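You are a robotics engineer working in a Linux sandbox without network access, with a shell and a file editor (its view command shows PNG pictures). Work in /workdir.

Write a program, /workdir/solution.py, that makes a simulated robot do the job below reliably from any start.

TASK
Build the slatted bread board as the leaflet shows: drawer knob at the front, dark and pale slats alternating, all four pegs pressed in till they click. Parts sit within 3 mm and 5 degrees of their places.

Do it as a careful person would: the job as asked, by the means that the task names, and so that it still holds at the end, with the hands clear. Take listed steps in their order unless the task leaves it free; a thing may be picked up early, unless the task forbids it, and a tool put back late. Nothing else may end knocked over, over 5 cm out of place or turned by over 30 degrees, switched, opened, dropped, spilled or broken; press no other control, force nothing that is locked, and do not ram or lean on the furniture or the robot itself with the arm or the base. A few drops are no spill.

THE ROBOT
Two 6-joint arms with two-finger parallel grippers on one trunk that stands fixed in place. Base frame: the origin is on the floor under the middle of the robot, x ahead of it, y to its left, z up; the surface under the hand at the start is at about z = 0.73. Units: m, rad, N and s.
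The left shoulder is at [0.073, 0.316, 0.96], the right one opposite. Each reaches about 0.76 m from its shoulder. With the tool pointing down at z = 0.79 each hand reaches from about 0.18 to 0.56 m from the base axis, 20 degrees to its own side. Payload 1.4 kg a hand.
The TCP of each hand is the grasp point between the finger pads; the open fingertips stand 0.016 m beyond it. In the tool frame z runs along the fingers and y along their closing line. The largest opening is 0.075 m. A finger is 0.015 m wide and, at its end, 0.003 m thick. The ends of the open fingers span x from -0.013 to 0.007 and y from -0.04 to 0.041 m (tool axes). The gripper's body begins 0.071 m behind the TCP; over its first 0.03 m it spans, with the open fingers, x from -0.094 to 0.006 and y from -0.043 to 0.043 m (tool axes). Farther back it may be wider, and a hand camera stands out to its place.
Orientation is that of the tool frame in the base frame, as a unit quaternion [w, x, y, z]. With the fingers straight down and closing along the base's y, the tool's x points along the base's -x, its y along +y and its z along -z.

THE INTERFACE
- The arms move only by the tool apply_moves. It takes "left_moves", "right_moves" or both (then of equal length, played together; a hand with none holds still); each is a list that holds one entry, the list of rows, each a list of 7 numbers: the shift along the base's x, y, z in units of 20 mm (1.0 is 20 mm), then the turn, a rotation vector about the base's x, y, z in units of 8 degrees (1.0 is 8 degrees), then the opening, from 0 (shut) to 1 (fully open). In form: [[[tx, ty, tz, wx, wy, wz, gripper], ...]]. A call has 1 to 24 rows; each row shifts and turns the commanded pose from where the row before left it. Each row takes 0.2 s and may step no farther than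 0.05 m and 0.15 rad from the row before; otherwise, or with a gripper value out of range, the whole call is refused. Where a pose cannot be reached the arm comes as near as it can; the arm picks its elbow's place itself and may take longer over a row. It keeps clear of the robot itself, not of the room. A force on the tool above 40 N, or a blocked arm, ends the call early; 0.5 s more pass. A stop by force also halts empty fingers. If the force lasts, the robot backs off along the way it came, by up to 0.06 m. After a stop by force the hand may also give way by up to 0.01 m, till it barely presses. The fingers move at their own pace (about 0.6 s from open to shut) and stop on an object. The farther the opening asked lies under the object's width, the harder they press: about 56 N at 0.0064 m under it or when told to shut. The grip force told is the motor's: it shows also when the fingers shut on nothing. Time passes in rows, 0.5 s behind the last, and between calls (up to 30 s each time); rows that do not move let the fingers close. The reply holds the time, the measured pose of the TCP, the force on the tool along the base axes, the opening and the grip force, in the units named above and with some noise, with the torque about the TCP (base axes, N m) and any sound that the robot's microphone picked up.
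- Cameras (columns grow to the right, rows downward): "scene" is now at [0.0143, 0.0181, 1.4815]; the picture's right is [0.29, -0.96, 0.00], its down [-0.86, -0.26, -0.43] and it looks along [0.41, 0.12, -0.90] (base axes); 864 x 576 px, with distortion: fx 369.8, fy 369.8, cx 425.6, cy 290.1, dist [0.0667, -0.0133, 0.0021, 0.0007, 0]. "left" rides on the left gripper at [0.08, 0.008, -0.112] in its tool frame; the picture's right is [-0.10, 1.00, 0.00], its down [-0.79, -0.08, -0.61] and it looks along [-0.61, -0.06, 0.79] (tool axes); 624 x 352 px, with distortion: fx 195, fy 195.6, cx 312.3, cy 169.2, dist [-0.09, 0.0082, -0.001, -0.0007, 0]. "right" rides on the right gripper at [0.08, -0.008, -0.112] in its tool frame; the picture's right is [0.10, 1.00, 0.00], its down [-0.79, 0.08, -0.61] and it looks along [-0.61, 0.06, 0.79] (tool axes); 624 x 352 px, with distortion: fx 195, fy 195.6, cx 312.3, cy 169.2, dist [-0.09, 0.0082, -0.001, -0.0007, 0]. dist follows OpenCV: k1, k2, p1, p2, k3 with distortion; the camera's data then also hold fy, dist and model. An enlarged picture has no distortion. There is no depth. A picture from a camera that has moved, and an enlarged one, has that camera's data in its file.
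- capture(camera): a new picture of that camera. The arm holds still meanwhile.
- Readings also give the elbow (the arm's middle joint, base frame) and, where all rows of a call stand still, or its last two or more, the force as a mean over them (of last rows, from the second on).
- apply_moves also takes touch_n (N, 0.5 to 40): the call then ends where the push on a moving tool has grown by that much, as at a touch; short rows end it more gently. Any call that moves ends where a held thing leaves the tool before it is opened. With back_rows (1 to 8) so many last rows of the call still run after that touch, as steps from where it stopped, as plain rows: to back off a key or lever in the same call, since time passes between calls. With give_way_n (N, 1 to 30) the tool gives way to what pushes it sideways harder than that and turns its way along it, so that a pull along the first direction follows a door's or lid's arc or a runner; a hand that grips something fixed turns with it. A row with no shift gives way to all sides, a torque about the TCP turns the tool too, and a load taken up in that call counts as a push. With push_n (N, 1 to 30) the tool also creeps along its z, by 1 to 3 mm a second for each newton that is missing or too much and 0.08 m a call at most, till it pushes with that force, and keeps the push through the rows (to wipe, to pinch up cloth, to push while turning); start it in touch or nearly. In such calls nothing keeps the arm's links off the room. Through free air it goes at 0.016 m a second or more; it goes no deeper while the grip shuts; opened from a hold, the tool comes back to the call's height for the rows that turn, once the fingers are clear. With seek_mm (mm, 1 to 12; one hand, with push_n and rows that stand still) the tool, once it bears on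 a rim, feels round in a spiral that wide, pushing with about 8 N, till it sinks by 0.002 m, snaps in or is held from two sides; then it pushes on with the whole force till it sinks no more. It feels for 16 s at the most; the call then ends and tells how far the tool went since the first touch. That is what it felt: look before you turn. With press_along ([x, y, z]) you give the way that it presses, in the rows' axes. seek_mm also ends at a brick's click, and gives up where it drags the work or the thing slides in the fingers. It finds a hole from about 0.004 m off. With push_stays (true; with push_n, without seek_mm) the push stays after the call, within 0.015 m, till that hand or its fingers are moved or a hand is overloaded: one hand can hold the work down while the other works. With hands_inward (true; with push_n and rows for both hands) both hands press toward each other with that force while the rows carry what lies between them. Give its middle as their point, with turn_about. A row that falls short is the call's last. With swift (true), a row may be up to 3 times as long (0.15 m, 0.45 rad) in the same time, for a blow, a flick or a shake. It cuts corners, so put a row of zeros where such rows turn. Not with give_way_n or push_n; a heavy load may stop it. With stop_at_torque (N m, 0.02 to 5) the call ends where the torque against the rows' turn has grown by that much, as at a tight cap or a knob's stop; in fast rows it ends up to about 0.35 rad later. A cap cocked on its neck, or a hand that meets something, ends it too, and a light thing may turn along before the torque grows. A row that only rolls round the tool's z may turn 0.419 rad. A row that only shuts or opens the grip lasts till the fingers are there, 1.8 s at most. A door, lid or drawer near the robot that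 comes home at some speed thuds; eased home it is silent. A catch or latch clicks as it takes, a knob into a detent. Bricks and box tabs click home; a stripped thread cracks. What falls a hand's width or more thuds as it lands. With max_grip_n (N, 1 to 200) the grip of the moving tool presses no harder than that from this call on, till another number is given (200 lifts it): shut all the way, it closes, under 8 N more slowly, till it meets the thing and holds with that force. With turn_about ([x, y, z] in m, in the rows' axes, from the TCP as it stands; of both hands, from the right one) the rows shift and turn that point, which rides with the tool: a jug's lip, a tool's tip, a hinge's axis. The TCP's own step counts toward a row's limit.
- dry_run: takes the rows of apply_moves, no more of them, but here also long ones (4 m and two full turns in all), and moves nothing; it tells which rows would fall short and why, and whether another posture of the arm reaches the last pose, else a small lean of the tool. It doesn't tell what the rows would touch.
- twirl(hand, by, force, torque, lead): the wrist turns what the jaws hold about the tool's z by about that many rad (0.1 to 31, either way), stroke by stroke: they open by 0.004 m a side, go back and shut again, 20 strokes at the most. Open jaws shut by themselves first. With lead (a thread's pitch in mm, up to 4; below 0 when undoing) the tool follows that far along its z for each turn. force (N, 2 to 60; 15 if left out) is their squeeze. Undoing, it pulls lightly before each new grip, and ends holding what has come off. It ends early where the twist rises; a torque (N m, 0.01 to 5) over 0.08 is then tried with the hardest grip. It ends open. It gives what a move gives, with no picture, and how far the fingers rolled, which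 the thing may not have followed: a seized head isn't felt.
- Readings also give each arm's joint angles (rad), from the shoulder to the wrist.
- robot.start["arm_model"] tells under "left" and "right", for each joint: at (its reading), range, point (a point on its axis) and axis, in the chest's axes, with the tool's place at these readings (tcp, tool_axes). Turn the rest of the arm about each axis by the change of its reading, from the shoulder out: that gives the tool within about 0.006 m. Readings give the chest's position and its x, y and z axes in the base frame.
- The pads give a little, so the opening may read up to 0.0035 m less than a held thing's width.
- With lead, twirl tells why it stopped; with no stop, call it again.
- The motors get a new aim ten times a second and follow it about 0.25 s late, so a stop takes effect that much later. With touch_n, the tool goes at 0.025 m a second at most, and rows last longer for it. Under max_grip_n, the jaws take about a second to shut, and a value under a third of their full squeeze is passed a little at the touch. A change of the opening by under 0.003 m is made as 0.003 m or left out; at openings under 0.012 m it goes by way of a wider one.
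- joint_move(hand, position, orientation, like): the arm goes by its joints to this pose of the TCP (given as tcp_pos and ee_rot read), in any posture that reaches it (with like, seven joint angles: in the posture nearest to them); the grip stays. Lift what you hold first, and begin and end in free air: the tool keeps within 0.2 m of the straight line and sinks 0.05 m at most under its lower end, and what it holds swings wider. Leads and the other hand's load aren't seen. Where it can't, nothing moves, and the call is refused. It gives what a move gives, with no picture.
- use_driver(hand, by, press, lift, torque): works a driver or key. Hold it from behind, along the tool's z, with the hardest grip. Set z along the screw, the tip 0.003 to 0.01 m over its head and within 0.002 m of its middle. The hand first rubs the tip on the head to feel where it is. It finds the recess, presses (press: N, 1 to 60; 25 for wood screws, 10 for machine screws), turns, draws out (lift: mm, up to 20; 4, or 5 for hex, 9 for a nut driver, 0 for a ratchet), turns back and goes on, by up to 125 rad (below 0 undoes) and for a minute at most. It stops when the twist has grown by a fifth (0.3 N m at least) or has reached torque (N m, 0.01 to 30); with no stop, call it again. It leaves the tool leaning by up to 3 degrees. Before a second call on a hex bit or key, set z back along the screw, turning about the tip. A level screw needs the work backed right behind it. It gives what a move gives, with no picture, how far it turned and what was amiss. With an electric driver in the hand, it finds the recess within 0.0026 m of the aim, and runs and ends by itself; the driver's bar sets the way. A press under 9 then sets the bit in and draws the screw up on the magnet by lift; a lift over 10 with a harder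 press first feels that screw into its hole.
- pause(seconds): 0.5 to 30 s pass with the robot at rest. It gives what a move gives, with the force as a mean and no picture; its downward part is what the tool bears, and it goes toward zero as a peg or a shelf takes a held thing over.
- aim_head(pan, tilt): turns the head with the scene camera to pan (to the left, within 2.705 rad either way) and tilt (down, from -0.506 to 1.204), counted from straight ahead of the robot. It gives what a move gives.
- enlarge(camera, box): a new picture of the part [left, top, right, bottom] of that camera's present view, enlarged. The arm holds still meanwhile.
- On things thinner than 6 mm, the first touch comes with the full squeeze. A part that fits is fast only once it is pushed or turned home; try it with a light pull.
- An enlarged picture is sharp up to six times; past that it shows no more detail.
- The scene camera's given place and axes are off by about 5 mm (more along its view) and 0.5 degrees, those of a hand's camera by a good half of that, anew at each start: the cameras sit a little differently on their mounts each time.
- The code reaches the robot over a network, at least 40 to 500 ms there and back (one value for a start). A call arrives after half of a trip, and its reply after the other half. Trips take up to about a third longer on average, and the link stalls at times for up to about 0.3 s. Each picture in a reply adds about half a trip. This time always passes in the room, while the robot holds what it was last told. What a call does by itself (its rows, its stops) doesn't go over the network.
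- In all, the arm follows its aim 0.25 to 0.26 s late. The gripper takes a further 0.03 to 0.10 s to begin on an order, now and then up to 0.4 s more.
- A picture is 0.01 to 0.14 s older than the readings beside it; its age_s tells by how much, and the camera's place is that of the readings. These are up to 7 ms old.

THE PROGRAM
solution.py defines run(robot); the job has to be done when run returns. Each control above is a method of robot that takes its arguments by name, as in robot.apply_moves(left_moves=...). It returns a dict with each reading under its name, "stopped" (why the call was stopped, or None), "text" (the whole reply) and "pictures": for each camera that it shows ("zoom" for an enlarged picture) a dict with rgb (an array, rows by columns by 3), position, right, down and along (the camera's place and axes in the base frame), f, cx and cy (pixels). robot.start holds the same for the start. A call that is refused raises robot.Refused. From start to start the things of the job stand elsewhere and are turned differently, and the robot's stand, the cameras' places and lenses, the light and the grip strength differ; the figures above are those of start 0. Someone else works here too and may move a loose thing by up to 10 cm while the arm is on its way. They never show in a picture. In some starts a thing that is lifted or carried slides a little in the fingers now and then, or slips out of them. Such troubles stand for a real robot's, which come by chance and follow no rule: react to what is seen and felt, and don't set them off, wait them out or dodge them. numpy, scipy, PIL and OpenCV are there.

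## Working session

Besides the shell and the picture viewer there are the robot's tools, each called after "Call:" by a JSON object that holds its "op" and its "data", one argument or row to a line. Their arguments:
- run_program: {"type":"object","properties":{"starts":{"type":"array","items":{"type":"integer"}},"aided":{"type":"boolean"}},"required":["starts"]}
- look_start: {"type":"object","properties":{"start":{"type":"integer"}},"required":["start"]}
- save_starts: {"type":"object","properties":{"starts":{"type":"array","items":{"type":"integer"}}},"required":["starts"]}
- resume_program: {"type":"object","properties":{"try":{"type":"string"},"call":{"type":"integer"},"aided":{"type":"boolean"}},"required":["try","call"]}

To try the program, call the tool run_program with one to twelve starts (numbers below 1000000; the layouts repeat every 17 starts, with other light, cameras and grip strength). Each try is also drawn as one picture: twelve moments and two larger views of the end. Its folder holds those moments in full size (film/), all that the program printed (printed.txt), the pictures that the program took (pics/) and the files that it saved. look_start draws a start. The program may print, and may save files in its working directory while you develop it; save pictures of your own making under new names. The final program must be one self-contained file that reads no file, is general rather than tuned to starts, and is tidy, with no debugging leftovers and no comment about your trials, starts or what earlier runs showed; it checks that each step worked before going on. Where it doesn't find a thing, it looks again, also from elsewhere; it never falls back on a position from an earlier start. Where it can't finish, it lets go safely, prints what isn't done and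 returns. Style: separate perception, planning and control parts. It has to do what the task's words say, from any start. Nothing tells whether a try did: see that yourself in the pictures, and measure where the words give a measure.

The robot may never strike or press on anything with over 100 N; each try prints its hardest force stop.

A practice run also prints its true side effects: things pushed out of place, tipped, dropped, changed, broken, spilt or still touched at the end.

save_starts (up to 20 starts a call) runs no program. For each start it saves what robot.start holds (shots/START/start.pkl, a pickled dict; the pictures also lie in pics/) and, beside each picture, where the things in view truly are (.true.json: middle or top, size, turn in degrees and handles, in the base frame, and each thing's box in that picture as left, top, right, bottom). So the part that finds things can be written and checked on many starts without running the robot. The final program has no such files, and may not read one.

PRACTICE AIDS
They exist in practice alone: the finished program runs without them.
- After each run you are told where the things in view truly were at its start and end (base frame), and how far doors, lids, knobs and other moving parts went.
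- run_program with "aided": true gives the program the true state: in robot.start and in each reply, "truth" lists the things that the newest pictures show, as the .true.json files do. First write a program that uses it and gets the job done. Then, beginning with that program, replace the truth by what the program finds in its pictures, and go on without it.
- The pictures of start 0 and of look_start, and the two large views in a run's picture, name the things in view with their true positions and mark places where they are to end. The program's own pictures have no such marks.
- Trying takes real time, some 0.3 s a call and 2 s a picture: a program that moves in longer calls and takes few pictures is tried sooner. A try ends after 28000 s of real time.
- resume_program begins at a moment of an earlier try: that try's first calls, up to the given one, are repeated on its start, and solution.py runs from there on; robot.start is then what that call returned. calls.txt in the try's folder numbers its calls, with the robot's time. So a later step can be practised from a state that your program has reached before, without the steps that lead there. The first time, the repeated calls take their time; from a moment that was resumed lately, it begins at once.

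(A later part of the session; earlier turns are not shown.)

```bash
cd /workdir && cat src/70_job.py src/10_shapes.py
```

```text
# ---------------------------------------------------------------------------
# The job
# ---------------------------------------------------------------------------

# seats: the poses, in the base's frame, in which a part may be left at this place
Place = namedtuple("Place", "name kind seats")


def place(name, kind, xyz, yaws):
    return Place(name, kind, np.array([flat_pose(*np.array(xyz) * MM, yaw * DEG) for yaw in yaws]))


SIDES = (("right", 1), ("left", -1))
STEPS = [
    [place(side + " rail", "rail", (s * RAIL_X, 0, BASE_TOP), [90 + 90 * s]) for side, s in SIDES],
    [place("back rail", "back", (0, BACK_Y, BASE_TOP), (90, -90))],
    [place("drawer", "drawer", (0, -0.4, BASE_TOP), [0])],
    [place("dark slat %d" % (k + 4), "dark", (0, k * NOTCH_PITCH, SLAT_Z), (90, -90)) for k in (3, 1, -1, -3)],
    [place("pale slat %d" % (k + 4), "pale", (0, k * NOTCH_PITCH, SLAT_Z), (90, -90)) for k in (2, 0, -2)],
    [place(side + " keeper", "keeper", (s * RAIL_X, 0, RAIL_TOP), (0, 180)) for side, s in SIDES],
    [place("%s %s peg" % (end, side), "peg", (s * RAIL_X, e * HOLE_Y, PEG_SET), range(0, 360, 10))
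     for end, e in (("back", 1), ("front", -1)) for side, s in SIDES],
]
SLIDING = {"drawer": 2.0 * MM, "keeper": 3.5 * MM}  # parts that nothing locates, and how far off they may lie
HEAD_AIMS = ((0.15, 1.1), (0.0, 1.0), (0.35, 1.0), (0.15, 1.2))
PATIENCE, MOST_SETBACKS = 7, 40


def note(*words):
    pass


class Job:
    def __init__(self, robot):
        self.robot = robot
        self.hands = [Hand(robot, side) for side in ("left", "right")]
        self.table = Table()
        self.eyes = Eyes(robot, self.hands, self.table)
        self.planner = Planner(self.hands, self.table)
        self.skills = Skills(self.hands, self.table, self.eyes, self.planner)
        self.head_aims, self.trouble = itertools.cycle(HEAD_AIMS), None
        self.done, self.checked, self.clicked = {}, set(), set()

    def open_places(self, step):
        return [spot for spot in step if spot.name not in self.done]

    # -- keeping track --------------------------------------------------------

    def take_stock(self):
        """Clears the hands away and brings the model of the table up to date."""
        for hand in self.hands:
            self.skills.withdraw(hand)
        if self.table.base is None:
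            self.eyes.aim_head(*next(self.head_aims))
            if not self.eyes.first_survey():
                raise Setback("the mats or the base weren't found")
        else:
            if not self.eyes.view_table(whole=True):
                raise Setback("the board wasn't found")
            self.check_parts()
            self.eyes.survey()
            for spot in next(filter(None, map(self.open_places, STEPS)), ()):
                self.recognise(spot)
        self.table.bound()

    def inspect(self):
        for hand in self.hands:
            self.skills.park(hand)
        self.skills.attempt = None
        if not (self.eyes.view_table(whole=False) and self.check_parts()):
            raise Setback("a part isn't in its place")

    def check_parts(self):
        """Measures the parts that are new or could have moved; those out of place count as loose again."""
        all_well = True
        for spot in itertools.chain(*STEPS):
            part = self.done.get(spot.name)
            if part is None or (spot.name in self.checked and part.kind not in ("peg", *SLIDING)):
                continue
            if self.is_seated(part, spot):
                self.checked.add(spot.name)
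                continue
            all_well = False
            del self.done[spot.name]
            self.checked.discard(spot.name)
            self.clicked.discard(spot.name)
            part.ride_on(None)
        return all_well

    def is_seated(self, part, spot):
        known = spot.name in self.checked
        if part.kind == "peg":
            share = self.eyes.find_depth(part, self.eyes.tiles)
            return share > (0.25 if known else 0.45) and part.local[2, 3] < (RAIL_TOP - 4) * MM
        before = part.local
        share = self.eyes.stray_of(part)
        if share < 0.5:
            part.local = before
            return known and share > 0.25
        seat, miss = self.nearest_seat(part, spot)
        if part.kind not in SLIDING and miss < 2.5 * MM:
            part.local = seat.copy()
        return miss < SLIDING.get(part.kind, 2.5 * MM)

    def nearest_seat(self, part, spot):
        """The seat that a part is nearest to, and how far its ends are off along any of the base's axes."""
        base = self.table.base.T
        misses = [np.abs(miss_of(part, base @ seat) @ base[:3, :3]).max() for seat in spot.seats]
        return spot.seats[np.argmin(misses)], min(misses)

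    def recognise(self, spot):
        """A part that was lost on its way may have come to sit in its place."""
        table = self.table
        if spot.kind == "peg" and len(table.of_kind("peg")) < KIT["peg"]:
            peg = Body("peg", spot.seats[0], table.base)
            table.bodies.append(peg)
            if self.eyes.find_depth(peg, self.eyes.tiles) < 0.55:
                table.bodies.remove(peg)
            elif peg.local[2, 3] < (RAIL_TOP - 4) * MM:
                self.done[spot.name] = peg
            else:
                peg.ride_on(None)
        for part in table.loose(spot.kind) if spot.kind != "peg" else ():
            if self.nearest_seat(part, spot)[1] < 1.8 * MM:
                part.ride_on(table.base)
                self.done[spot.name] = part

    # -- building ---------------------------------------------------------------

    def parts_for(self, spots):
        """The loose parts to choose from; one that lies on the board has to be cleared first."""
        table, kind = self.table, spots[0].kind
        if not table.loose(kind):
            self.skills.search(kind)
        parts = sorted(table.loose(kind), key=lambda b: b.centre[0])
        astray = [b for b in parts if footprint_has(table.base, b.centre, 10 * MM)]
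        there = (table.base.T @ spots[0].seats[0])[:3, 3]
        return [min(astray, key=lambda b: np.linalg.norm(b.centre - there))] if astray else parts

    def fill(self, spots):
        """Takes a part to one of these places, or to where it can be taken better."""
        table, planner, skills = self.table, self.planner, self.skills
        parts = self.parts_for(spots)
        if spots[0].kind in SLIDING and self.slide_home(parts[0], spots[0]):
            return
        options = [(planner.move_for(parts, table.base.T @ s.seats), s) for s in spots]
        options = [option for option in options if option[0]]
        if not options:
            raise Setback("no way was found to fit the " + spots[0].name)
        move, spot = max(options, key=lambda option: option[0].cost)
        hand, part = move.hand, move.part
        note("MOVE", spot.name, hand.side, move.cost, move.roll, move.rest is not None, "w", move.width / MM, "p", angle_between(-move.grasp[:3, 2], UP) / DEG)
        skills.take(move)
        goals = table.base.T @ spot.seats if move.rest is None else move.rest[None]
        k = planner.goal_for(hand, goals)
        if k is None:
            skills.put_down(hand, planner.rest_for(hand))
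        elif move.rest is not None:
            skills.put_down(hand, move.rest)
        else:
            skills.put_in(hand, spot.seats[k])
            self.done[spot.name] = part

    def slide_home(self, part, spot):
        """Slides a part that lies flat close by its place; tells if it is such a one."""
        goal = self.table.base.T @ self.nearest_seat(part, spot)[0]
        near = (np.abs(offset(goal, part.T)) < spread((20, 40, 2), (1.5, 1.5, 12))).all()
        move = near and self.planner.direct(part, goal[None])
        if move:
            note("SLIDE", spot.name, offset(goal, part.T) / spread(1, 1))
            self.skills.slide(move, part, goal, 1.2 * MM)
            part.ride_on(self.table.base)
            self.done[spot.name] = part
        return bool(move)

    def draw_board_near(self):
        """Slides the board toward the robot, by a rail, till both arms can work on all of it."""
        table, base = self.table, self.table.base
        mats = table.of_kind("mat")
        front = min(mat.corners[:, 0].min() for mat in mats)
        heading = np.mean([yaw_of(mat.T) for mat in mats])
        middle = np.mean([mat.T[:2, 3] for mat in mats], 0)
        x = max(0.39, front + 0.085)
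        goal = flat_pose(x, middle[1] + (x - middle[0]) * np.tan(heading), TABLE_Z, heading - np.pi / 2)
        way = offset(base.T, goal)
        if abs(way[1]) < 15 * MM and abs(way[5]) < 7 * DEG:
            return
        moves = (self.planner.direct(rail, (goal @ rail.local)[None], TOWING_GRASPS)
                 for rail in table.of_kind("rail"))
        move = min(filter(None, moves), key=lambda m: m.cost, default=None)
        if move:
            note("DRAG", move.hand.side, move.cost, way / spread(1, 1))
            self.checked.clear()
            self.skills.slide(move, base, goal, 9 * MM)
            self.inspect()

    def build(self):
        for number, step in enumerate(STEPS):
            if all(spot.name in self.checked for spot in step):
                continue
            if number == 1 and self.open_places(step):
                self.draw_board_near()
            for _ in range(3 * len(step)):
                spots = self.open_places(step)
                if spots:
                    self.fill(spots if number == 0 else spots[:1])
            if self.open_places(step):
                raise Setback("a part couldn't be brought to its place")
            self.inspect()
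        for spot in STEPS[-1]:
            if spot.name not in self.clicked and self.skills.press(self.done[spot.name]):
                self.clicked.add(spot.name)
        self.inspect()
        if len(self.clicked) < len(STEPS[-1]):
            raise Setback("a peg didn't click")

    def work(self):
        """Builds on till the board is done, or setbacks come with no progress between them."""
        best, in_a_row = 0, 0
        for _ in range(MOST_SETBACKS):
            try:
                self.take_stock()
                self.build()
                return True
            except (Setback, self.robot.Refused) as setback:
                note("SETBACK", setback)
                self.trouble = setback
            if self.skills.attempt:
                hand, T = self.skills.attempt
                hand.mishaps.append(T)
                self.skills.attempt = None
            progress = len(self.done) + len(self.checked) + len(self.clicked)
            best, in_a_row = max(best, progress), 1 if progress > best else in_a_row + 1
            if in_a_row == PATIENCE:
                break
        return False

    def give_up(self):
        for hand in self.hands:
            for step in (self.skills.withdraw, self.skills.release, self.skills.withdraw):
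                try:
                    step(hand)
                except (Setback, self.robot.Refused):
                    continue
        left = [spot.name for spot in itertools.chain(*STEPS) if spot.name not in self.checked]
        left += ["pressing the " + spot.name for spot in STEPS[-1] if spot.name not in self.clicked]
        print("Stopped, because %s. Not done: %s." % (self.trouble, ", ".join(left) or "the last check"))


def run(robot):
    job = Job(robot)
    if job.work():
        print("The bread board is built, and all four pegs have clicked.")
    else:
        job.give_up()
# ---------------------------------------------------------------------------
# Shapes of the kit and of the gripper (mm; z up from the underside)
# ---------------------------------------------------------------------------

COLOURS = {
    "table": (185, 160, 115), "wood": (180, 122, 70), "mat": (108, 130, 158),
    "green": (66, 122, 85), "dark": (78, 52, 46), "pale": (218, 202, 165),
    "red": (172, 42, 38), "hole": (45, 28, 18), "brass": (160, 120, 35),
    "robot": (48, 48, 52), "paper": (215, 213, 210),
}


class Shape:
    """A union of convex solids, with the lines and circles that outline it."""

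    def __init__(self):
        self.solids, self.pieces, self.lines, self.rings, self.tubes = [], [], [], [], []
        self.corners, self.blocks = np.zeros((0, 3)), np.zeros((0, 2, 3))

    def hull(self, points, colour):
        points = np.array(points, float) * MM
        planes = np.unique(ConvexHull(points).equations.round(7), axis=0)
        self.solids.append((planes, np.array(COLOURS[colour], float),
                            points.min(0), points.max(0)))
        self.pieces.append(points)
        self.corners = np.vstack([self.corners, points])
        self.bounds = self.corners.min(0), self.corners.max(0)
        self.blocks = np.vstack([self.blocks, [[points.min(0), points.max(0)]]])
        return self

    def skin(self, step):
        """Points about step apart all over the surface."""
        points = []
        for piece in self.pieces:
            for a, b, c in piece[ConvexHull(piece).simplices]:
                n = int(np.linalg.norm([b - a, c - a, c - b], axis=1).max() / step * 1.5) + 1
                i, j = np.nonzero(np.add.outer(np.arange(n + 1), np.arange(n + 1)) <= n)
                points.append(a + np.outer(i, b - a) / n + np.outer(j, c - a) / n)
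        points = np.vstack(points)
        first = np.unique(np.rint(points / step), axis=0, return_index=True)[1]
        return np.vstack([points[first]] + [p for p in self.pieces if len(p) <= 8])

    def box(self, xs, ys, zs, colour, outline=True):
        corners = np.array(list(itertools.product(xs, ys, zs)), float)
        if outline:
            self.lines += [(a * MM, b * MM) for a, b in itertools.combinations(corners, 2)
                           if (a != b).sum() == 1]
        return self.hull(corners, colour)

    def rod(self, foot, top, radius, colour, bevel=0.0, outline=True):
        foot, top = np.array(foot, float), np.array(top, float)
        axis = unit(top - foot)
        across = aligning(UP, axis)[:, :2]
        angles = np.arange(16) * np.pi / 8
        circle = np.c_[np.cos(angles), np.sin(angles)] @ across.T * 1.01
        levels = [(foot, radius), (top - axis * bevel, radius), (top, radius - bevel)]
        if outline:
            self.rings += [(c * MM, across, r * MM) for c, r in levels[:2]]
            self.tubes.append((foot * MM, (top - axis * bevel) * MM, radius * MM))
        return self.hull(np.vstack([c + circle * r for c, r in levels]), colour)

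    def hole(self, x, y, z, radius):
        self.rings.append((np.array([x, y, z]) * MM, np.eye(3)[:, :2], radius * MM))
        return self.rod((x, y, z - 1), (x, y, z + 0.02), radius, "hole", outline=False)


BASE_TOP, DOWEL_HEIGHT, RAIL_HEIGHT, KEEPER_HEIGHT = 14, 8, 34, 9
MAT_HEIGHT, HOLDER_HEIGHT = 8, 30
RAIL_X, HOLE_Y, BACK_Y = 88, 98, 102
NOTCH_PITCH, NOTCH_WIDTH, NOTCH_DEPTH, NOTCH_END = 26, 12.8, 12, -6.5
PEG_SHAFT, PEG_LENGTH = 50, 62
RAIL_TOP = BASE_TOP + RAIL_HEIGHT
SLAT_Z, KEEPER_TOP = RAIL_TOP - NOTCH_DEPTH, RAIL_TOP + KEEPER_HEIGHT
PEG_Z = KEEPER_TOP - PEG_SHAFT


def base_shape():
    shape = Shape().box((-100, 100), (-110, 110), (2, BASE_TOP), "wood")
    for sx, sy in itertools.product((-1, 1), repeat=2):
        shape.hole(sx * RAIL_X, sy * HOLE_Y, BASE_TOP, 4.5)
    dowels = list(itertools.product((-RAIL_X, RAIL_X), (-65, 65))) + [(-50, BACK_Y), (50, BACK_Y)]
    for x, y in dowels:
        shape.rod((x, y, BASE_TOP), (x, y, BASE_TOP + DOWEL_HEIGHT), 4, "pale", bevel=1)
    return shape


def rail_shape():
    """The notches open toward +x."""
    floor = RAIL_HEIGHT - NOTCH_DEPTH
    shape = Shape().box((-12, 12), (-110, 110), (0, floor), "wood")
    shape.box((-12, NOTCH_END), (-110, 110), (floor, RAIL_HEIGHT), "wood")
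    walls = [k * NOTCH_PITCH + s * NOTCH_WIDTH / 2 for k in range(-3, 4) for s in (-1, 1)]
    for ys in np.reshape([-110] + walls + [110], (-1, 2)):
        shape.box((NOTCH_END, 12), ys, (floor, RAIL_HEIGHT), "wood")
    return shape.hole(0, -HOLE_Y, RAIL_HEIGHT, 4.5).hole(0, HOLE_Y, RAIL_HEIGHT, 4.5)


def drawer_shape():
    """The origin is that of the drawer's place on the base; the knob points to -y."""
    shape = Shape().box((-74.5, 74.5), (-115.5, -110), (0, 34), "green")
    shape.box((-74.4, 74.4), (-110, 93), (0, 1.5), "green", outline=False)
    for xs, ys in (((-74.4, -73), (-110, 93)), ((73, 74.4), (-110, 93)),
                   ((-74.4, 74.4), (91.6, 93)), ((-74.4, 74.4), (-110, -107))):
        shape.box(xs, ys, (1.5, 17.5), "green", outline=False)
    for x, y, z in ((74.4, 93, 17.5), (73, 91.6, 1.5)):
        path = np.array([(-x, -106, z), (-x, y, z), (x, y, z), (x, -106, z)]) * MM
        shape.lines += list(zip(path, path[1:]))
    shape.rod((0, -115.5, 16), (0, -122, 16), 3, "brass", outline=False)
    return shape.rod((0, -122, 16), (0, -130, 16), 7, "brass", bevel=1.5)


def keeper_shape():
    shape = Shape().box((-12, 12), (-110, 110), (0, KEEPER_HEIGHT), "dark")
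    return shape.hole(0, -HOLE_Y, KEEPER_HEIGHT, 4.5).hole(0, HOLE_Y, KEEPER_HEIGHT, 4.5)


def peg_shape():
    """The origin is at the tip."""
    shape = Shape().rod((0, 0, PEG_SHAFT), (0, 0, 0), 4, "red", bevel=1.5)
    return shape.rod((0, 0, PEG_SHAFT), (0, 0, PEG_LENGTH), 8, "red", bevel=1.5)


def holder_shape(with_peg=False):
    shape = peg_shape() if with_peg else Shape()
    return shape.rod((0, 0, 0), (0, 0, HOLDER_HEIGHT), 10, "pale").hole(0, 0, HOLDER_HEIGHT, 4.5)


def slat_shape(colour):
    return Shape().box((-6, 6), (-94, 94), (0, 12), colour)


SHAPES = {
    "base": base_shape(),
    "rail": rail_shape(),
    "back": Shape().box((-8, 8), (-75.5, 75.5), (0, RAIL_HEIGHT), "wood"),
    "drawer": drawer_shape(),
    "dark": slat_shape("dark"),
    "pale": slat_shape("pale"),
    "keeper": keeper_shape(),
    "peg": peg_shape(),
    "mat": Shape().box((-165, 165), (-160, 160), (0, MAT_HEIGHT), "mat"),
    "holder": holder_shape(),
    "full holder": holder_shape(with_peg=True),
}
ROUND = ("peg", "holder", "full holder")


def finger_shape(side):
    """A finger in the tool's axes, with its pad on y = 0."""
    def level(z, far, thick):
        return np.array([(x, side * y, z) for x in (far, 6.5) for y in (0, thick)], float)

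    levels = [level(15.5, -5.3, 2.5), level(-11.5, -28.7, 7.6), level(-53, -72, 24.5),
              level(-68, -94, 24.5)]
    shape = Shape()
    for lower, upper in zip(levels, levels[1:]):
        shape.hull(np.vstack([lower, upper]), "robot")
    tip, knee, shin = (points * MM for points in levels[:3])
    shape.lines = [(tip[0], knee[0]), (tip[0], tip[2]), (tip[2], tip[3]), (tip[3], knee[3]),
                   (knee[3], shin[3])]
    return shape


def palm_shape():
    shape = Shape().box((-94, 8), (-45, 45), (-75, -60), "robot", outline=False)
    shape.box((-80, -8), (-55, 55), (-103, -70), "robot", outline=False)
    return shape.rod((-44, 0, -100), (-44, 0, -250), 34, "robot", outline=False)


FINGERS = {side: finger_shape(side) for side in (-1, 1)}
PALM = palm_shape()
CAMERA_ARM = Shape().box((0, 106), (-22, 22), (-135, -98), "robot")
```

```bash
cd /workdir && cat src/40_plan.py
```

```text
# ---------------------------------------------------------------------------
# Planning: grasps, resting places and routes
# ---------------------------------------------------------------------------

# site: a frame on the part at the fingertips' level, with y along what is gripped;
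# shifts: where along it to grip, toward the hand's camera (best first, then the range);
# spares: by how much the fingers open beyond the width, if there is room
Grip = namedtuple("Grip", "width site shifts spares rolls")
SLAT_GRIP = Grip(12, pose((0, 0, 2 * MM)), (25, -20, 50), (14, 7), (0, 8, 15, 22))
GRIPS = {
    "rail": Grip(24, pose((0, 0, 7 * MM)), (35, -15, 70), (20, 9), (0, 8)),
    "back": Grip(16, pose((0, 0, 12.5 * MM)), (5, -25, 45), (18, 9), (0, 8, 15, 22)),
    "drawer": Grip(8.8, flat_pose(0, -111.25 * MM, 7 * MM, np.pi / 2), (30, -55, 55), (16, 8), (0, 8)),
    "dark": SLAT_GRIP,
    "pale": SLAT_GRIP,
    "keeper": Grip(24, pose((0, 0, 3 * MM)), (35, -15, 70), (14, 7), (0, 8, 14, 20)),
    "peg": Grip(16, pose((0, 0, 56 * MM)), None, (12, 7), (0,)),
}
ONTO = pose(R=np.array([[0.0, 1, 0], [1, 0, 0], [0, 0, -1]]))
TIP = 16 * MM
FINGERTIP = np.array([5, 0, 15.5]) * MM
HOVER = 45 * MM
LETTING_GO = 6 * MM

# Tool poses in a part's frame, what each costs in sight and hold, and the width that it grips
Grasps = namedtuple("Grasps", "poses costs widths")
# rest is where the part is to be put down for a new grasp, or None
Move = namedtuple("Move", "cost hand part grasp width roll rest")
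# A flat strip that is taken with a roll stays cocked between the pads
REGRASP_COST, COCKING_COST, WEDGING_COST = 5.0, 10.0, 12.0


def bar_grasps(grip):
    best, first, last = grip.shifts
    for pitch, shift, spin in itertools.product(range(-30, 36, 5), range(first, last + 1, 10), (0, np.pi)):
        tips = pose((0, shift * MM, 6 * MM * abs(np.sin(pitch * DEG))))
        yield (grip.site @ turn(z=spin) @ tips @ ONTO @ turn(y=-pitch * DEG) @ pose((0, 0, -TIP)),
               abs(pitch) / 15 + (max(abs(pitch) - 15, 0) / 12) ** 2 + ((shift - best) / 25) ** 2,
               grip.width * MM)


def head_grasps(grip):
    """With the pitch at zero the peg points along the fingers; above zero the camera sees its tip."""
    for pitch, spin in itertools.product(range(-10, 61, 5), range(0, 360, 20)):
        depth = (2.7 if 25 <= pitch < 65 else 4.5) * MM
        yield (grip.site @ turn(z=spin * DEG) @ ONTO @ turn(y=-pitch * DEG) @ pose((0, 0, depth - TIP)),
               abs(pitch - 15) / 20 + max(pitch - 25, 0) / 10 + max(pitch - 50, 0) / 4, grip.width * MM)


def lying_grasps():
    """Ways to lift a lying peg out of a tight spot: by its head, by its shaft or between its ends."""
    holds = []
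    for (z, width, cost), pitch, lean, flip in itertools.product(
            ((56, 16, 0), (60, 16, 0.7), (16, 8, 1), (7, 8, 1.3)), range(55, 130, 10), (0, 10, -10, 20, -20), (1, -1)):
        holds.append((pose((0, 0, z * MM)) @ turn(z=lean * DEG) @ ONTO @ turn(y=pitch * DEG) @ turn(z=(1 - flip) * np.pi / 2),
                      cost + abs(pitch - 85) / 25 + abs(lean) / 8, width * MM))
    for lean, flip in itertools.product(range(-30, 31, 6), (1, -1)):
        holds.append((pose((0, 0, PEG_LENGTH / 2 * MM)) @ turn(z=lean * DEG) @ ONTO @ turn(y=np.pi / 2)
                      @ turn(z=flip * np.pi / 2), 2.5 + abs(lean) / 12, PEG_LENGTH * MM))
    for T, cost, width in holds:
        lying = lying_peg(0, 0, 0, 0) @ T
        T = T @ pose((-np.clip(-12 * lying[2, 0], -3, 3) * MM, 0, 0))
        corners = [(x * MM, y * (width / 2 + 6 * MM), 0) for x in (-5.3, 6.5) for y in (-1, 1)]
        height = carry(lying_peg(0, 0, 0, 0) @ T, corners)[:, 2].min()
        depth = min((height - 0.7 * MM) / -lying[2, 2], 5 * MM)
        if depth > 0.8 * MM:
            yield T @ pose((0, 0, depth - TIP)), cost + max(3 - depth / MM, 0), width


def tabulated(grasps):
    return Grasps(*map(np.array, zip(*grasps)))


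GRASPS = {kind: tabulated((head_grasps if kind == "peg" else bar_grasps)(grip)) for kind, grip in GRIPS.items()}
LYING_GRASPS = tabulated(lying_grasps())
TOWING_GRASPS = tabulated(bar_grasps(GRIPS["rail"]._replace(shifts=(-25, -45, 85))))
SKINS = {kind: SHAPES[kind].skin(7 * MM) for kind in GRIPS}
FINGER_SKIN = np.vstack([(lambda p: p[p[:, 2] > -15 * MM])(FINGERS[1].skin(3 * MM)),
                         (lambda p: p[p[:, 2] <= -15 * MM])(FINGERS[1].skin(9 * MM))])
BODY_SKIN = np.vstack([PALM.skin(16 * MM), CAMERA_ARM.skin(12 * MM)])


def gripper_points(opening, wedging=False):
    """Points on the gripper, and the room that each wants around it.

    Wedging fingers need room for their tips alone: farther up they may nudge a loose thing aside.
    """
    finger = FINGER_SKIN + (0, opening / 2, 0)
    points = np.vstack([finger, finger * (1, -1, 1), BODY_SKIN])
    up = TIP - points[:, 2]
    wanted = np.clip(0.9 * MM + 0.06 * up, 0, 7 * MM)
    return points, np.where(wedging & (up < 35 * MM), 0.5 * MM - 0.25 * up, wanted)


def off_the_trunk(points):
    """How far points are from the robot's own column and shoulders."""
    x, y, z = points.T
    return np.minimum(np.hypot(x, y) - 0.16, np.max([x - 0.115, np.abs(y) - 0.44, z - 0.97], 0)).min()


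def off_the_mats(rests):
    """Parts show less well against the bare table."""
    return 1.5 * (rests[:, 2, 3] < TABLE_Z + 6 * MM)


class Planner:
    """Chooses how to take parts and where to put them, clear of all that is on the table."""

    def __init__(self, hands, table):
        self.hands, self.table = hands, table

    def margin(self, points):
        """How far points in the room are within the fence and off the robot's trunk."""
        (right, left, ahead), low, high = self.table.fence, points.min(0), points.max(0)
        return min(low[1] - right, left - high[1], ahead - high[0], off_the_trunk(points))

    def gap(self, points, wanted, without=()):
        """By how much points in the room miss the table and all on it, beyond the room they want."""
        wanted = np.broadcast_to(wanted, len(points))
        gap = (points[:, 2] - TABLE_Z - wanted).min()
        near = points[:, 2] - wanted < TABLE_Z + 0.11
        points, wanted = points[near], wanted[near]
        for body in self.table.obstacles() if len(points) else ():
            if body in without:
                continue
            local, (a, b) = carry(inverse(body.T), points), body.shape.bounds
            if body.kind in ROUND:
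                local = np.c_[np.hypot(local[:, 0], local[:, 1]), 0 * local[:, 1], local[:, 2]]
            some = np.maximum(a - local, local - b).max(1) - wanted < gap
            if some.any():
                blocks, local = body.shape.blocks, local[some, None]
                outside = np.maximum(blocks[:, 0] - local, local - blocks[:, 1]).max(2).min(1)
                gap = min(gap, (outside - wanted[some]).min())
        return gap

    def clear(self, T, opening, without=(), wedging=False):
        points, wanted = gripper_points(opening, wedging)
        points = carry(T, points)
        return self.margin(points) > 7 * MM and self.gap(points, wanted, without) > 0

    @staticmethod
    def strain(hand, T):
        """The cost of working at tool poses: higher where a step went wrong, infinite out of reach."""
        room = hand.model.room(T)
        above = hand.model.room(pose(UP * 0.6 * HOVER) @ T)
        cost = (np.maximum(0.22 - room, 0) / 0.1) ** 2
        for bad in hand.mishaps:
            cost = cost + 2.0 * ((np.linalg.norm(T[..., :2, 3] - bad[:2, 3], axis=-1) < 15 * MM)
                                 & (np.linalg.norm(T[..., :3, :3] - bad[:3, :3], axis=(-1, -2)) < 0.2))
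        return np.where((room > 0.025) & (above > 0), cost, np.inf)

    @staticmethod
    def rolled(part, grasp, roll):
        """The tool's pose for a grasp, leant about the part's length; the part then follows."""
        site = GRIPS[part.kind].site @ pose((0, 0, 4 * MM))
        return part.T @ site @ turn(y=roll * DEG) @ inverse(site) @ grasp

    def picks(self, hand, part, grasps):
        """For each grasp of a part where it lies: the cost, and the roll that it needs."""
        rolls = np.array([sign * r for r in GRIPS[part.kind].rolls for sign in (1, -1)][1:])
        cost = np.array([self.strain(hand, self.rolled(part, grasps.poses, r)) + abs(r) / 3.5 for r in rolls])
        if part.kind == "peg" and grasps is not LYING_GRASPS:
            cost[:, np.abs((part.T @ grasps.poses)[:, 2, 1]) > 0.12] = np.inf
        return cost.min(0) + grasps.costs, rolls[cost.argmin(0)]

    def opening_for(self, part, T, width):
        """The widest opening with which the fingers fit round a part, or None."""
        openings = (width + spare * MM for spare in GRIPS[part.kind].spares)
        return next((opening for opening in openings if self.clear(T, opening)), None)

    def tightness(self, part, grasp, roll, width):
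        """What it costs to get the fingers round a part where it lies."""
        T = self.rolled(part, grasp, roll)
        if self.opening_for(part, T, width) is not None:
            return 0.0
        return WEDGING_COST if self.clear(T, width + LETTING_GO, wedging=True) else np.inf

    def can_leave(self, part, goal, grasp, width):
        """Whether the fingers fit, and can open, with a part at a goal."""
        before = part.local
        part.put(goal)
        fits = self.clear(goal @ grasp, width + LETTING_GO)
        part.local = before
        return fits

    def direct(self, part, goals, grasps=None):
        """The cheapest way of taking a part to one of the goals in one grasp."""
        grasps, best = grasps or GRASPS[part.kind], None
        for hand in self.hands:
            (pick, rolls), tried = self.picks(hand, part, grasps), set()
            if part.kind == "keeper":
                pick = pick + COCKING_COST * (np.abs(rolls) > 10)
            total = pick + self.strain(hand, goals[:, None] @ grasps.poses)
            for _ in range(800):
                g, n = np.unravel_index(total.argmin(), total.shape)
                grasp, width = grasps.poses[n], grasps.widths[n]
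                if total[g, n] >= (best.cost if best else np.inf):
                    break
                if n not in tried:
                    tried.add(n)
                    total[:, n] += self.tightness(part, grasp, rolls[n], width)
                elif not self.can_leave(part, goals[g], grasp, width):
                    total[g, n] = np.inf
                else:
                    best = Move(total[g, n], hand, part, grasp, width, rolls[n], None)
        return best

    def rests(self, part):
        """Poses in which a part can be put down on something level and free."""
        low, high = self.table.area
        xs, ys = np.arange(low[0], high[0], 20 * MM), np.arange(low[1], high[1], 20 * MM)
        a, b = part.shape.bounds
        overhang = 0 if part.kind == "peg" else 5
        if part.kind == "peg":
            lying, a, b = lying_peg(0, 0, 0, 0), (-8 * MM, -31 * MM), (8 * MM, 31 * MM)
        else:
            lying = pose((-(a[0] + b[0]) / 2, -(a[1] + b[1]) / 2, 0))
            a, b = -(b - a) / 2, (b - a) / 2
        levels, blocked = self.table.floor_plan(part)
        outline = np.array([(x, y) for x in np.linspace(a[0] - 8 * MM, b[0] + 8 * MM, 5)
                            for y in np.linspace(a[1] - 8 * MM, b[1] + 8 * MM, 25)])
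        middles, poses = np.array(list(itertools.product(xs, ys))), []
        for yaw in np.arange(0, 360, 15) * DEG:
            cells = self.table.cells(middles[:, None] + outline @ rotation(UP * yaw)[:2, :2].T)
            under, middle = levels[cells], levels[self.table.cells(middles)]
            level = np.abs(under - middle[:, None]) < MM
            bearing = level.reshape(len(middles), 5, 25)[:, :, overhang:25 - overhang].all((1, 2))
            good = bearing & (level | (under < middle[:, None])).all(1) & ~blocked[cells].any(1)
            poses += [flat_pose(*xy, z, yaw) @ lying for xy, z in zip(middles[good], middle[good])]
        return np.array(poses).reshape(-1, 4, 4)

    def finishing(self, hand, part, goals, grasps):
        """For each grasp: the cost of leaving a part at the best of the goals."""
        costs = self.strain(hand, goals[:, None] @ grasps.poses)
        return np.array([next((costs[g, n] for g in np.argsort(costs[:, n])[:24] if np.isfinite(costs[g, n])
                               and self.can_leave(part, goals[g], grasp, width)), np.inf)
                         for n, (grasp, width) in enumerate(zip(grasps.poses, grasps.widths))]) + grasps.costs

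    def by_way_of(self, part, goals):
        """The first of two moves that take a part to a goal with a new grasp in between."""
        first = second = GRASPS[part.kind]
        rests = self.rests(part)
        if not len(rests) or (part.kind == "peg" and part.T[2, 2] > 0.5):
            return None
        if part.kind == "peg":
            level = (np.abs((rests[0] @ second.poses)[:, 2, 1]) < 0.12) & ((rests[0] @ second.poses)[:, 2, 2] < -0.79)
            first, second = LYING_GRASPS, Grasps(*(column[level] for column in second))
        rests = rests[np.random.default_rng(0).permutation(len(rests))[:1500]]
        way = np.linalg.norm(rests[:, :2, 3] - goals[0, :2, 3], axis=1) / 0.3 + off_the_mats(rests)
        picks = [self.picks(hand, part, first) for hand in self.hands]
        there = np.array([self.strain(hand, rests[:, None] @ first.poses) + pick
                          for hand, (pick, _) in zip(self.hands, picks)])
        on = np.array([self.strain(hand, rests[:, None] @ second.poses) + self.finishing(hand, part, goals, second)
                       for hand in self.hands])
        tried = set()
        for _ in range(1500):
            total = there.min((0, 2)) + on.min((0, 2)) + way
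            k = total.argmin()
            if not np.isfinite(total[k]):
                break
            i, n = np.unravel_index(there[:, k].argmin(), there[:, k].shape)
            j, m = np.unravel_index(on[:, k].argmin(), on[:, k].shape)
            grasp, width, roll = first.poses[n], first.widths[n], picks[i][1][n]
            if (i, n) not in tried:
                tried.add((i, n))
                there[i, :, n] += self.tightness(part, grasp, roll, width)
            elif not self.can_leave(part, rests[k], grasp, width):
                there[:, k, n] = np.inf
            elif not self.can_leave(part, rests[k], second.poses[m], second.widths[m] + 6 * MM):
                on[:, k, m] = np.inf
            else:
                return Move(total[k] + REGRASP_COST, self.hands[i], part, grasp, width, roll, rests[k])
        return None

    def move_for(self, parts, goals):
        """The next move that brings one of the parts toward one of the goals, or None."""
        moves = [m for m in (self.direct(part, goals) for part in parts) if m]
        for part in parts:
            if min([m.cost for m in moves if m.rest is None] + [np.inf]) > REGRASP_COST + 3 and all(
                    m.rest is None for m in moves):
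                moves += [m for m in [self.by_way_of(part, goals)] if m]
        return min(moves, key=lambda move: move.cost, default=None)

    def goal_for(self, hand, goals, drop=4 * MM):
        """The number of the nearest goal that suits the way in which the load is held, or None.

        The fingers have to fit with the load no higher over the goal than it may drop.
        """
        part, opening = hand.load, hand.load_width + LETTING_GO
        tools = goals @ inverse(part.local)
        way = np.linalg.norm(goals[:, :3, 3] - part.T[:3, 3], axis=1) / 0.3
        twist = np.linalg.norm(goals[:, :3, :3] - part.T[:3, :3], axis=(1, 2)) / 10
        costs = np.where(tools[:, 2, 2] < -0.4, self.strain(hand, tools), np.inf)
        costs += way + twist + off_the_mats(goals)
        return next((k for k in np.argsort(costs)[:800] if np.isfinite(costs[k])
                     and self.clear(shifted(tools[k], UP * drop), opening, [part])), None)

    def rest_for(self, hand):
        """A free place for the load as it is held; a peg may also go into an empty holder."""
        rests = self.rests(hand.load)
        if hand.load.kind == "peg":
            pegs = [peg.T[:3, 3] for peg in self.table.loose("peg")]
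            rests = np.array([*rests] + [
                holder.T @ turn(z=spin * DEG) for holder in self.table.of_kind("holder") for spin in range(0, 360, 20)
                if all(np.linalg.norm(peg - holder.T[:3, 3]) > 5 * MM for peg in pegs)])
        for drop in (4 * MM, 12 * MM):
            k = self.goal_for(hand, rests, drop)
            if k is not None:
                return rests[k]
        raise Setback("there is no place for the %s" % hand.load.kind)

    def press_for(self, peg):
        """The hand and the tool's pose for shut fingertips on a peg's head.

        The soft wrist gives way least if its joints stand straight over the fingertips.
        """
        head, options = carry(peg.T, (0, 0, PEG_LENGTH * MM)), []
        for hand, lean, yaw in itertools.product(self.hands, range(0, 31, 3), range(0, 360, 20)):
            kinematics = hand.model.kinematics
            sideways = unit(np.cross(head - kinematics.foot, UP))
            in_line = pose(R=aligning(unit(FINGERTIP - kinematics.wrist), UP))
            T = (pose(head) @ turn(*sideways * lean * DEG) @ turn(z=yaw * DEG)
                 @ ONTO @ in_line @ pose(-FINGERTIP))
            lever = np.abs(kinematics.levers(T, FINGERTIP)[3:]).sum()
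            options.append((self.strain(hand, T) + lever / (8 * MM) + 1.5 * hand.parked, hand, T))
        for cost, hand, T in sorted(options, key=lambda option: option[0]):
            if np.isfinite(cost) and self.clear(T, 0.0, [peg]):
                return hand, T
        raise Setback("no hand can press the peg")

    def route(self, hand, goal):
        """Legs of tool poses from where the hand is to a goal: up, across as low as is safe, down."""
        start, (points, _) = hand.frame.T, gripper_points(hand.opening)
        if hand.load:
            points = np.vstack([points[::3], carry(hand.load.local, SKINS[hand.load.kind])])
        swing = yaw_of(goal @ inverse(start))
        ends = [carry(T, points) for T in (start, goal)]
        margin, fallback = min(14 * MM, *map(self.margin, ends)), None
        for height in min(end[:, 2].min() for end in ends) + np.arange(0, 0.16, 0.015):
            for winding in sorted(swing + np.array([0, 2, -2]) * np.pi, key=abs)[:2]:
                across = [self.eased(hand, T, points, height, margin)
                          for T in self.sweep(hand, start, goal, winding)]
                if hand.model.room(np.array(across)).min() < -0.02:
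                    continue
                gap = min(min(self.gap(passing, 14 * MM, [hand.load]), self.margin(passing) - margin + 3 * MM)
                          for passing in (carry(T, points) for T in across))
                legs = [[start, across[0]], across, [across[-1], goal]]
                if gap > 0:
                    return legs
                if gap > -10 * MM and (fallback is None or gap > fallback[0]):
                    fallback = gap, legs
        if fallback is None:
            raise Setback("no clear way for the %s hand" % hand.side)
        return fallback[1]

    @staticmethod
    def sweep(hand, start, goal, winding):
        """Poses with the wrist on a straight line and the tool turning about the vertical."""
        wrist = hand.model.kinematics.wrist
        a, b = carry(start, wrist), carry(goal, wrist)
        rest = rotvec(inverse(turn(z=winding) @ start) @ goal)
        count = int(np.linalg.norm(b - a) / 0.02 + (abs(winding) + np.linalg.norm(rest)) / 0.12) + 2
        return [pose(a + t * (b - a), turn(z=t * winding) @ start @ turn(*t * rest)) @ pose(-wrist)
                for t in np.linspace(0, 1, count)]

    @staticmethod
    def eased(hand, T, points, height, margin):
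        """A pose raised over a height, kept off the trunk, and leant outward if the arm needs it."""
        sideways = unit(np.cross(T[:3, 3] - hand.model.kinematics.foot, UP))
        for lean in np.arange(0, 31, 2) * DEG:
            leant = pose(T[:3, 3], turn(*sideways * lean) @ T)
            leant[2, 3] += max(height - carry(leant, points)[:, 2].min(), 0)
            leant[0, 3] += 1.2 * max(margin - off_the_trunk(carry(leant, points)), 0)
            if hand.model.room(leant) > 0.01:
                break
        return leant
```

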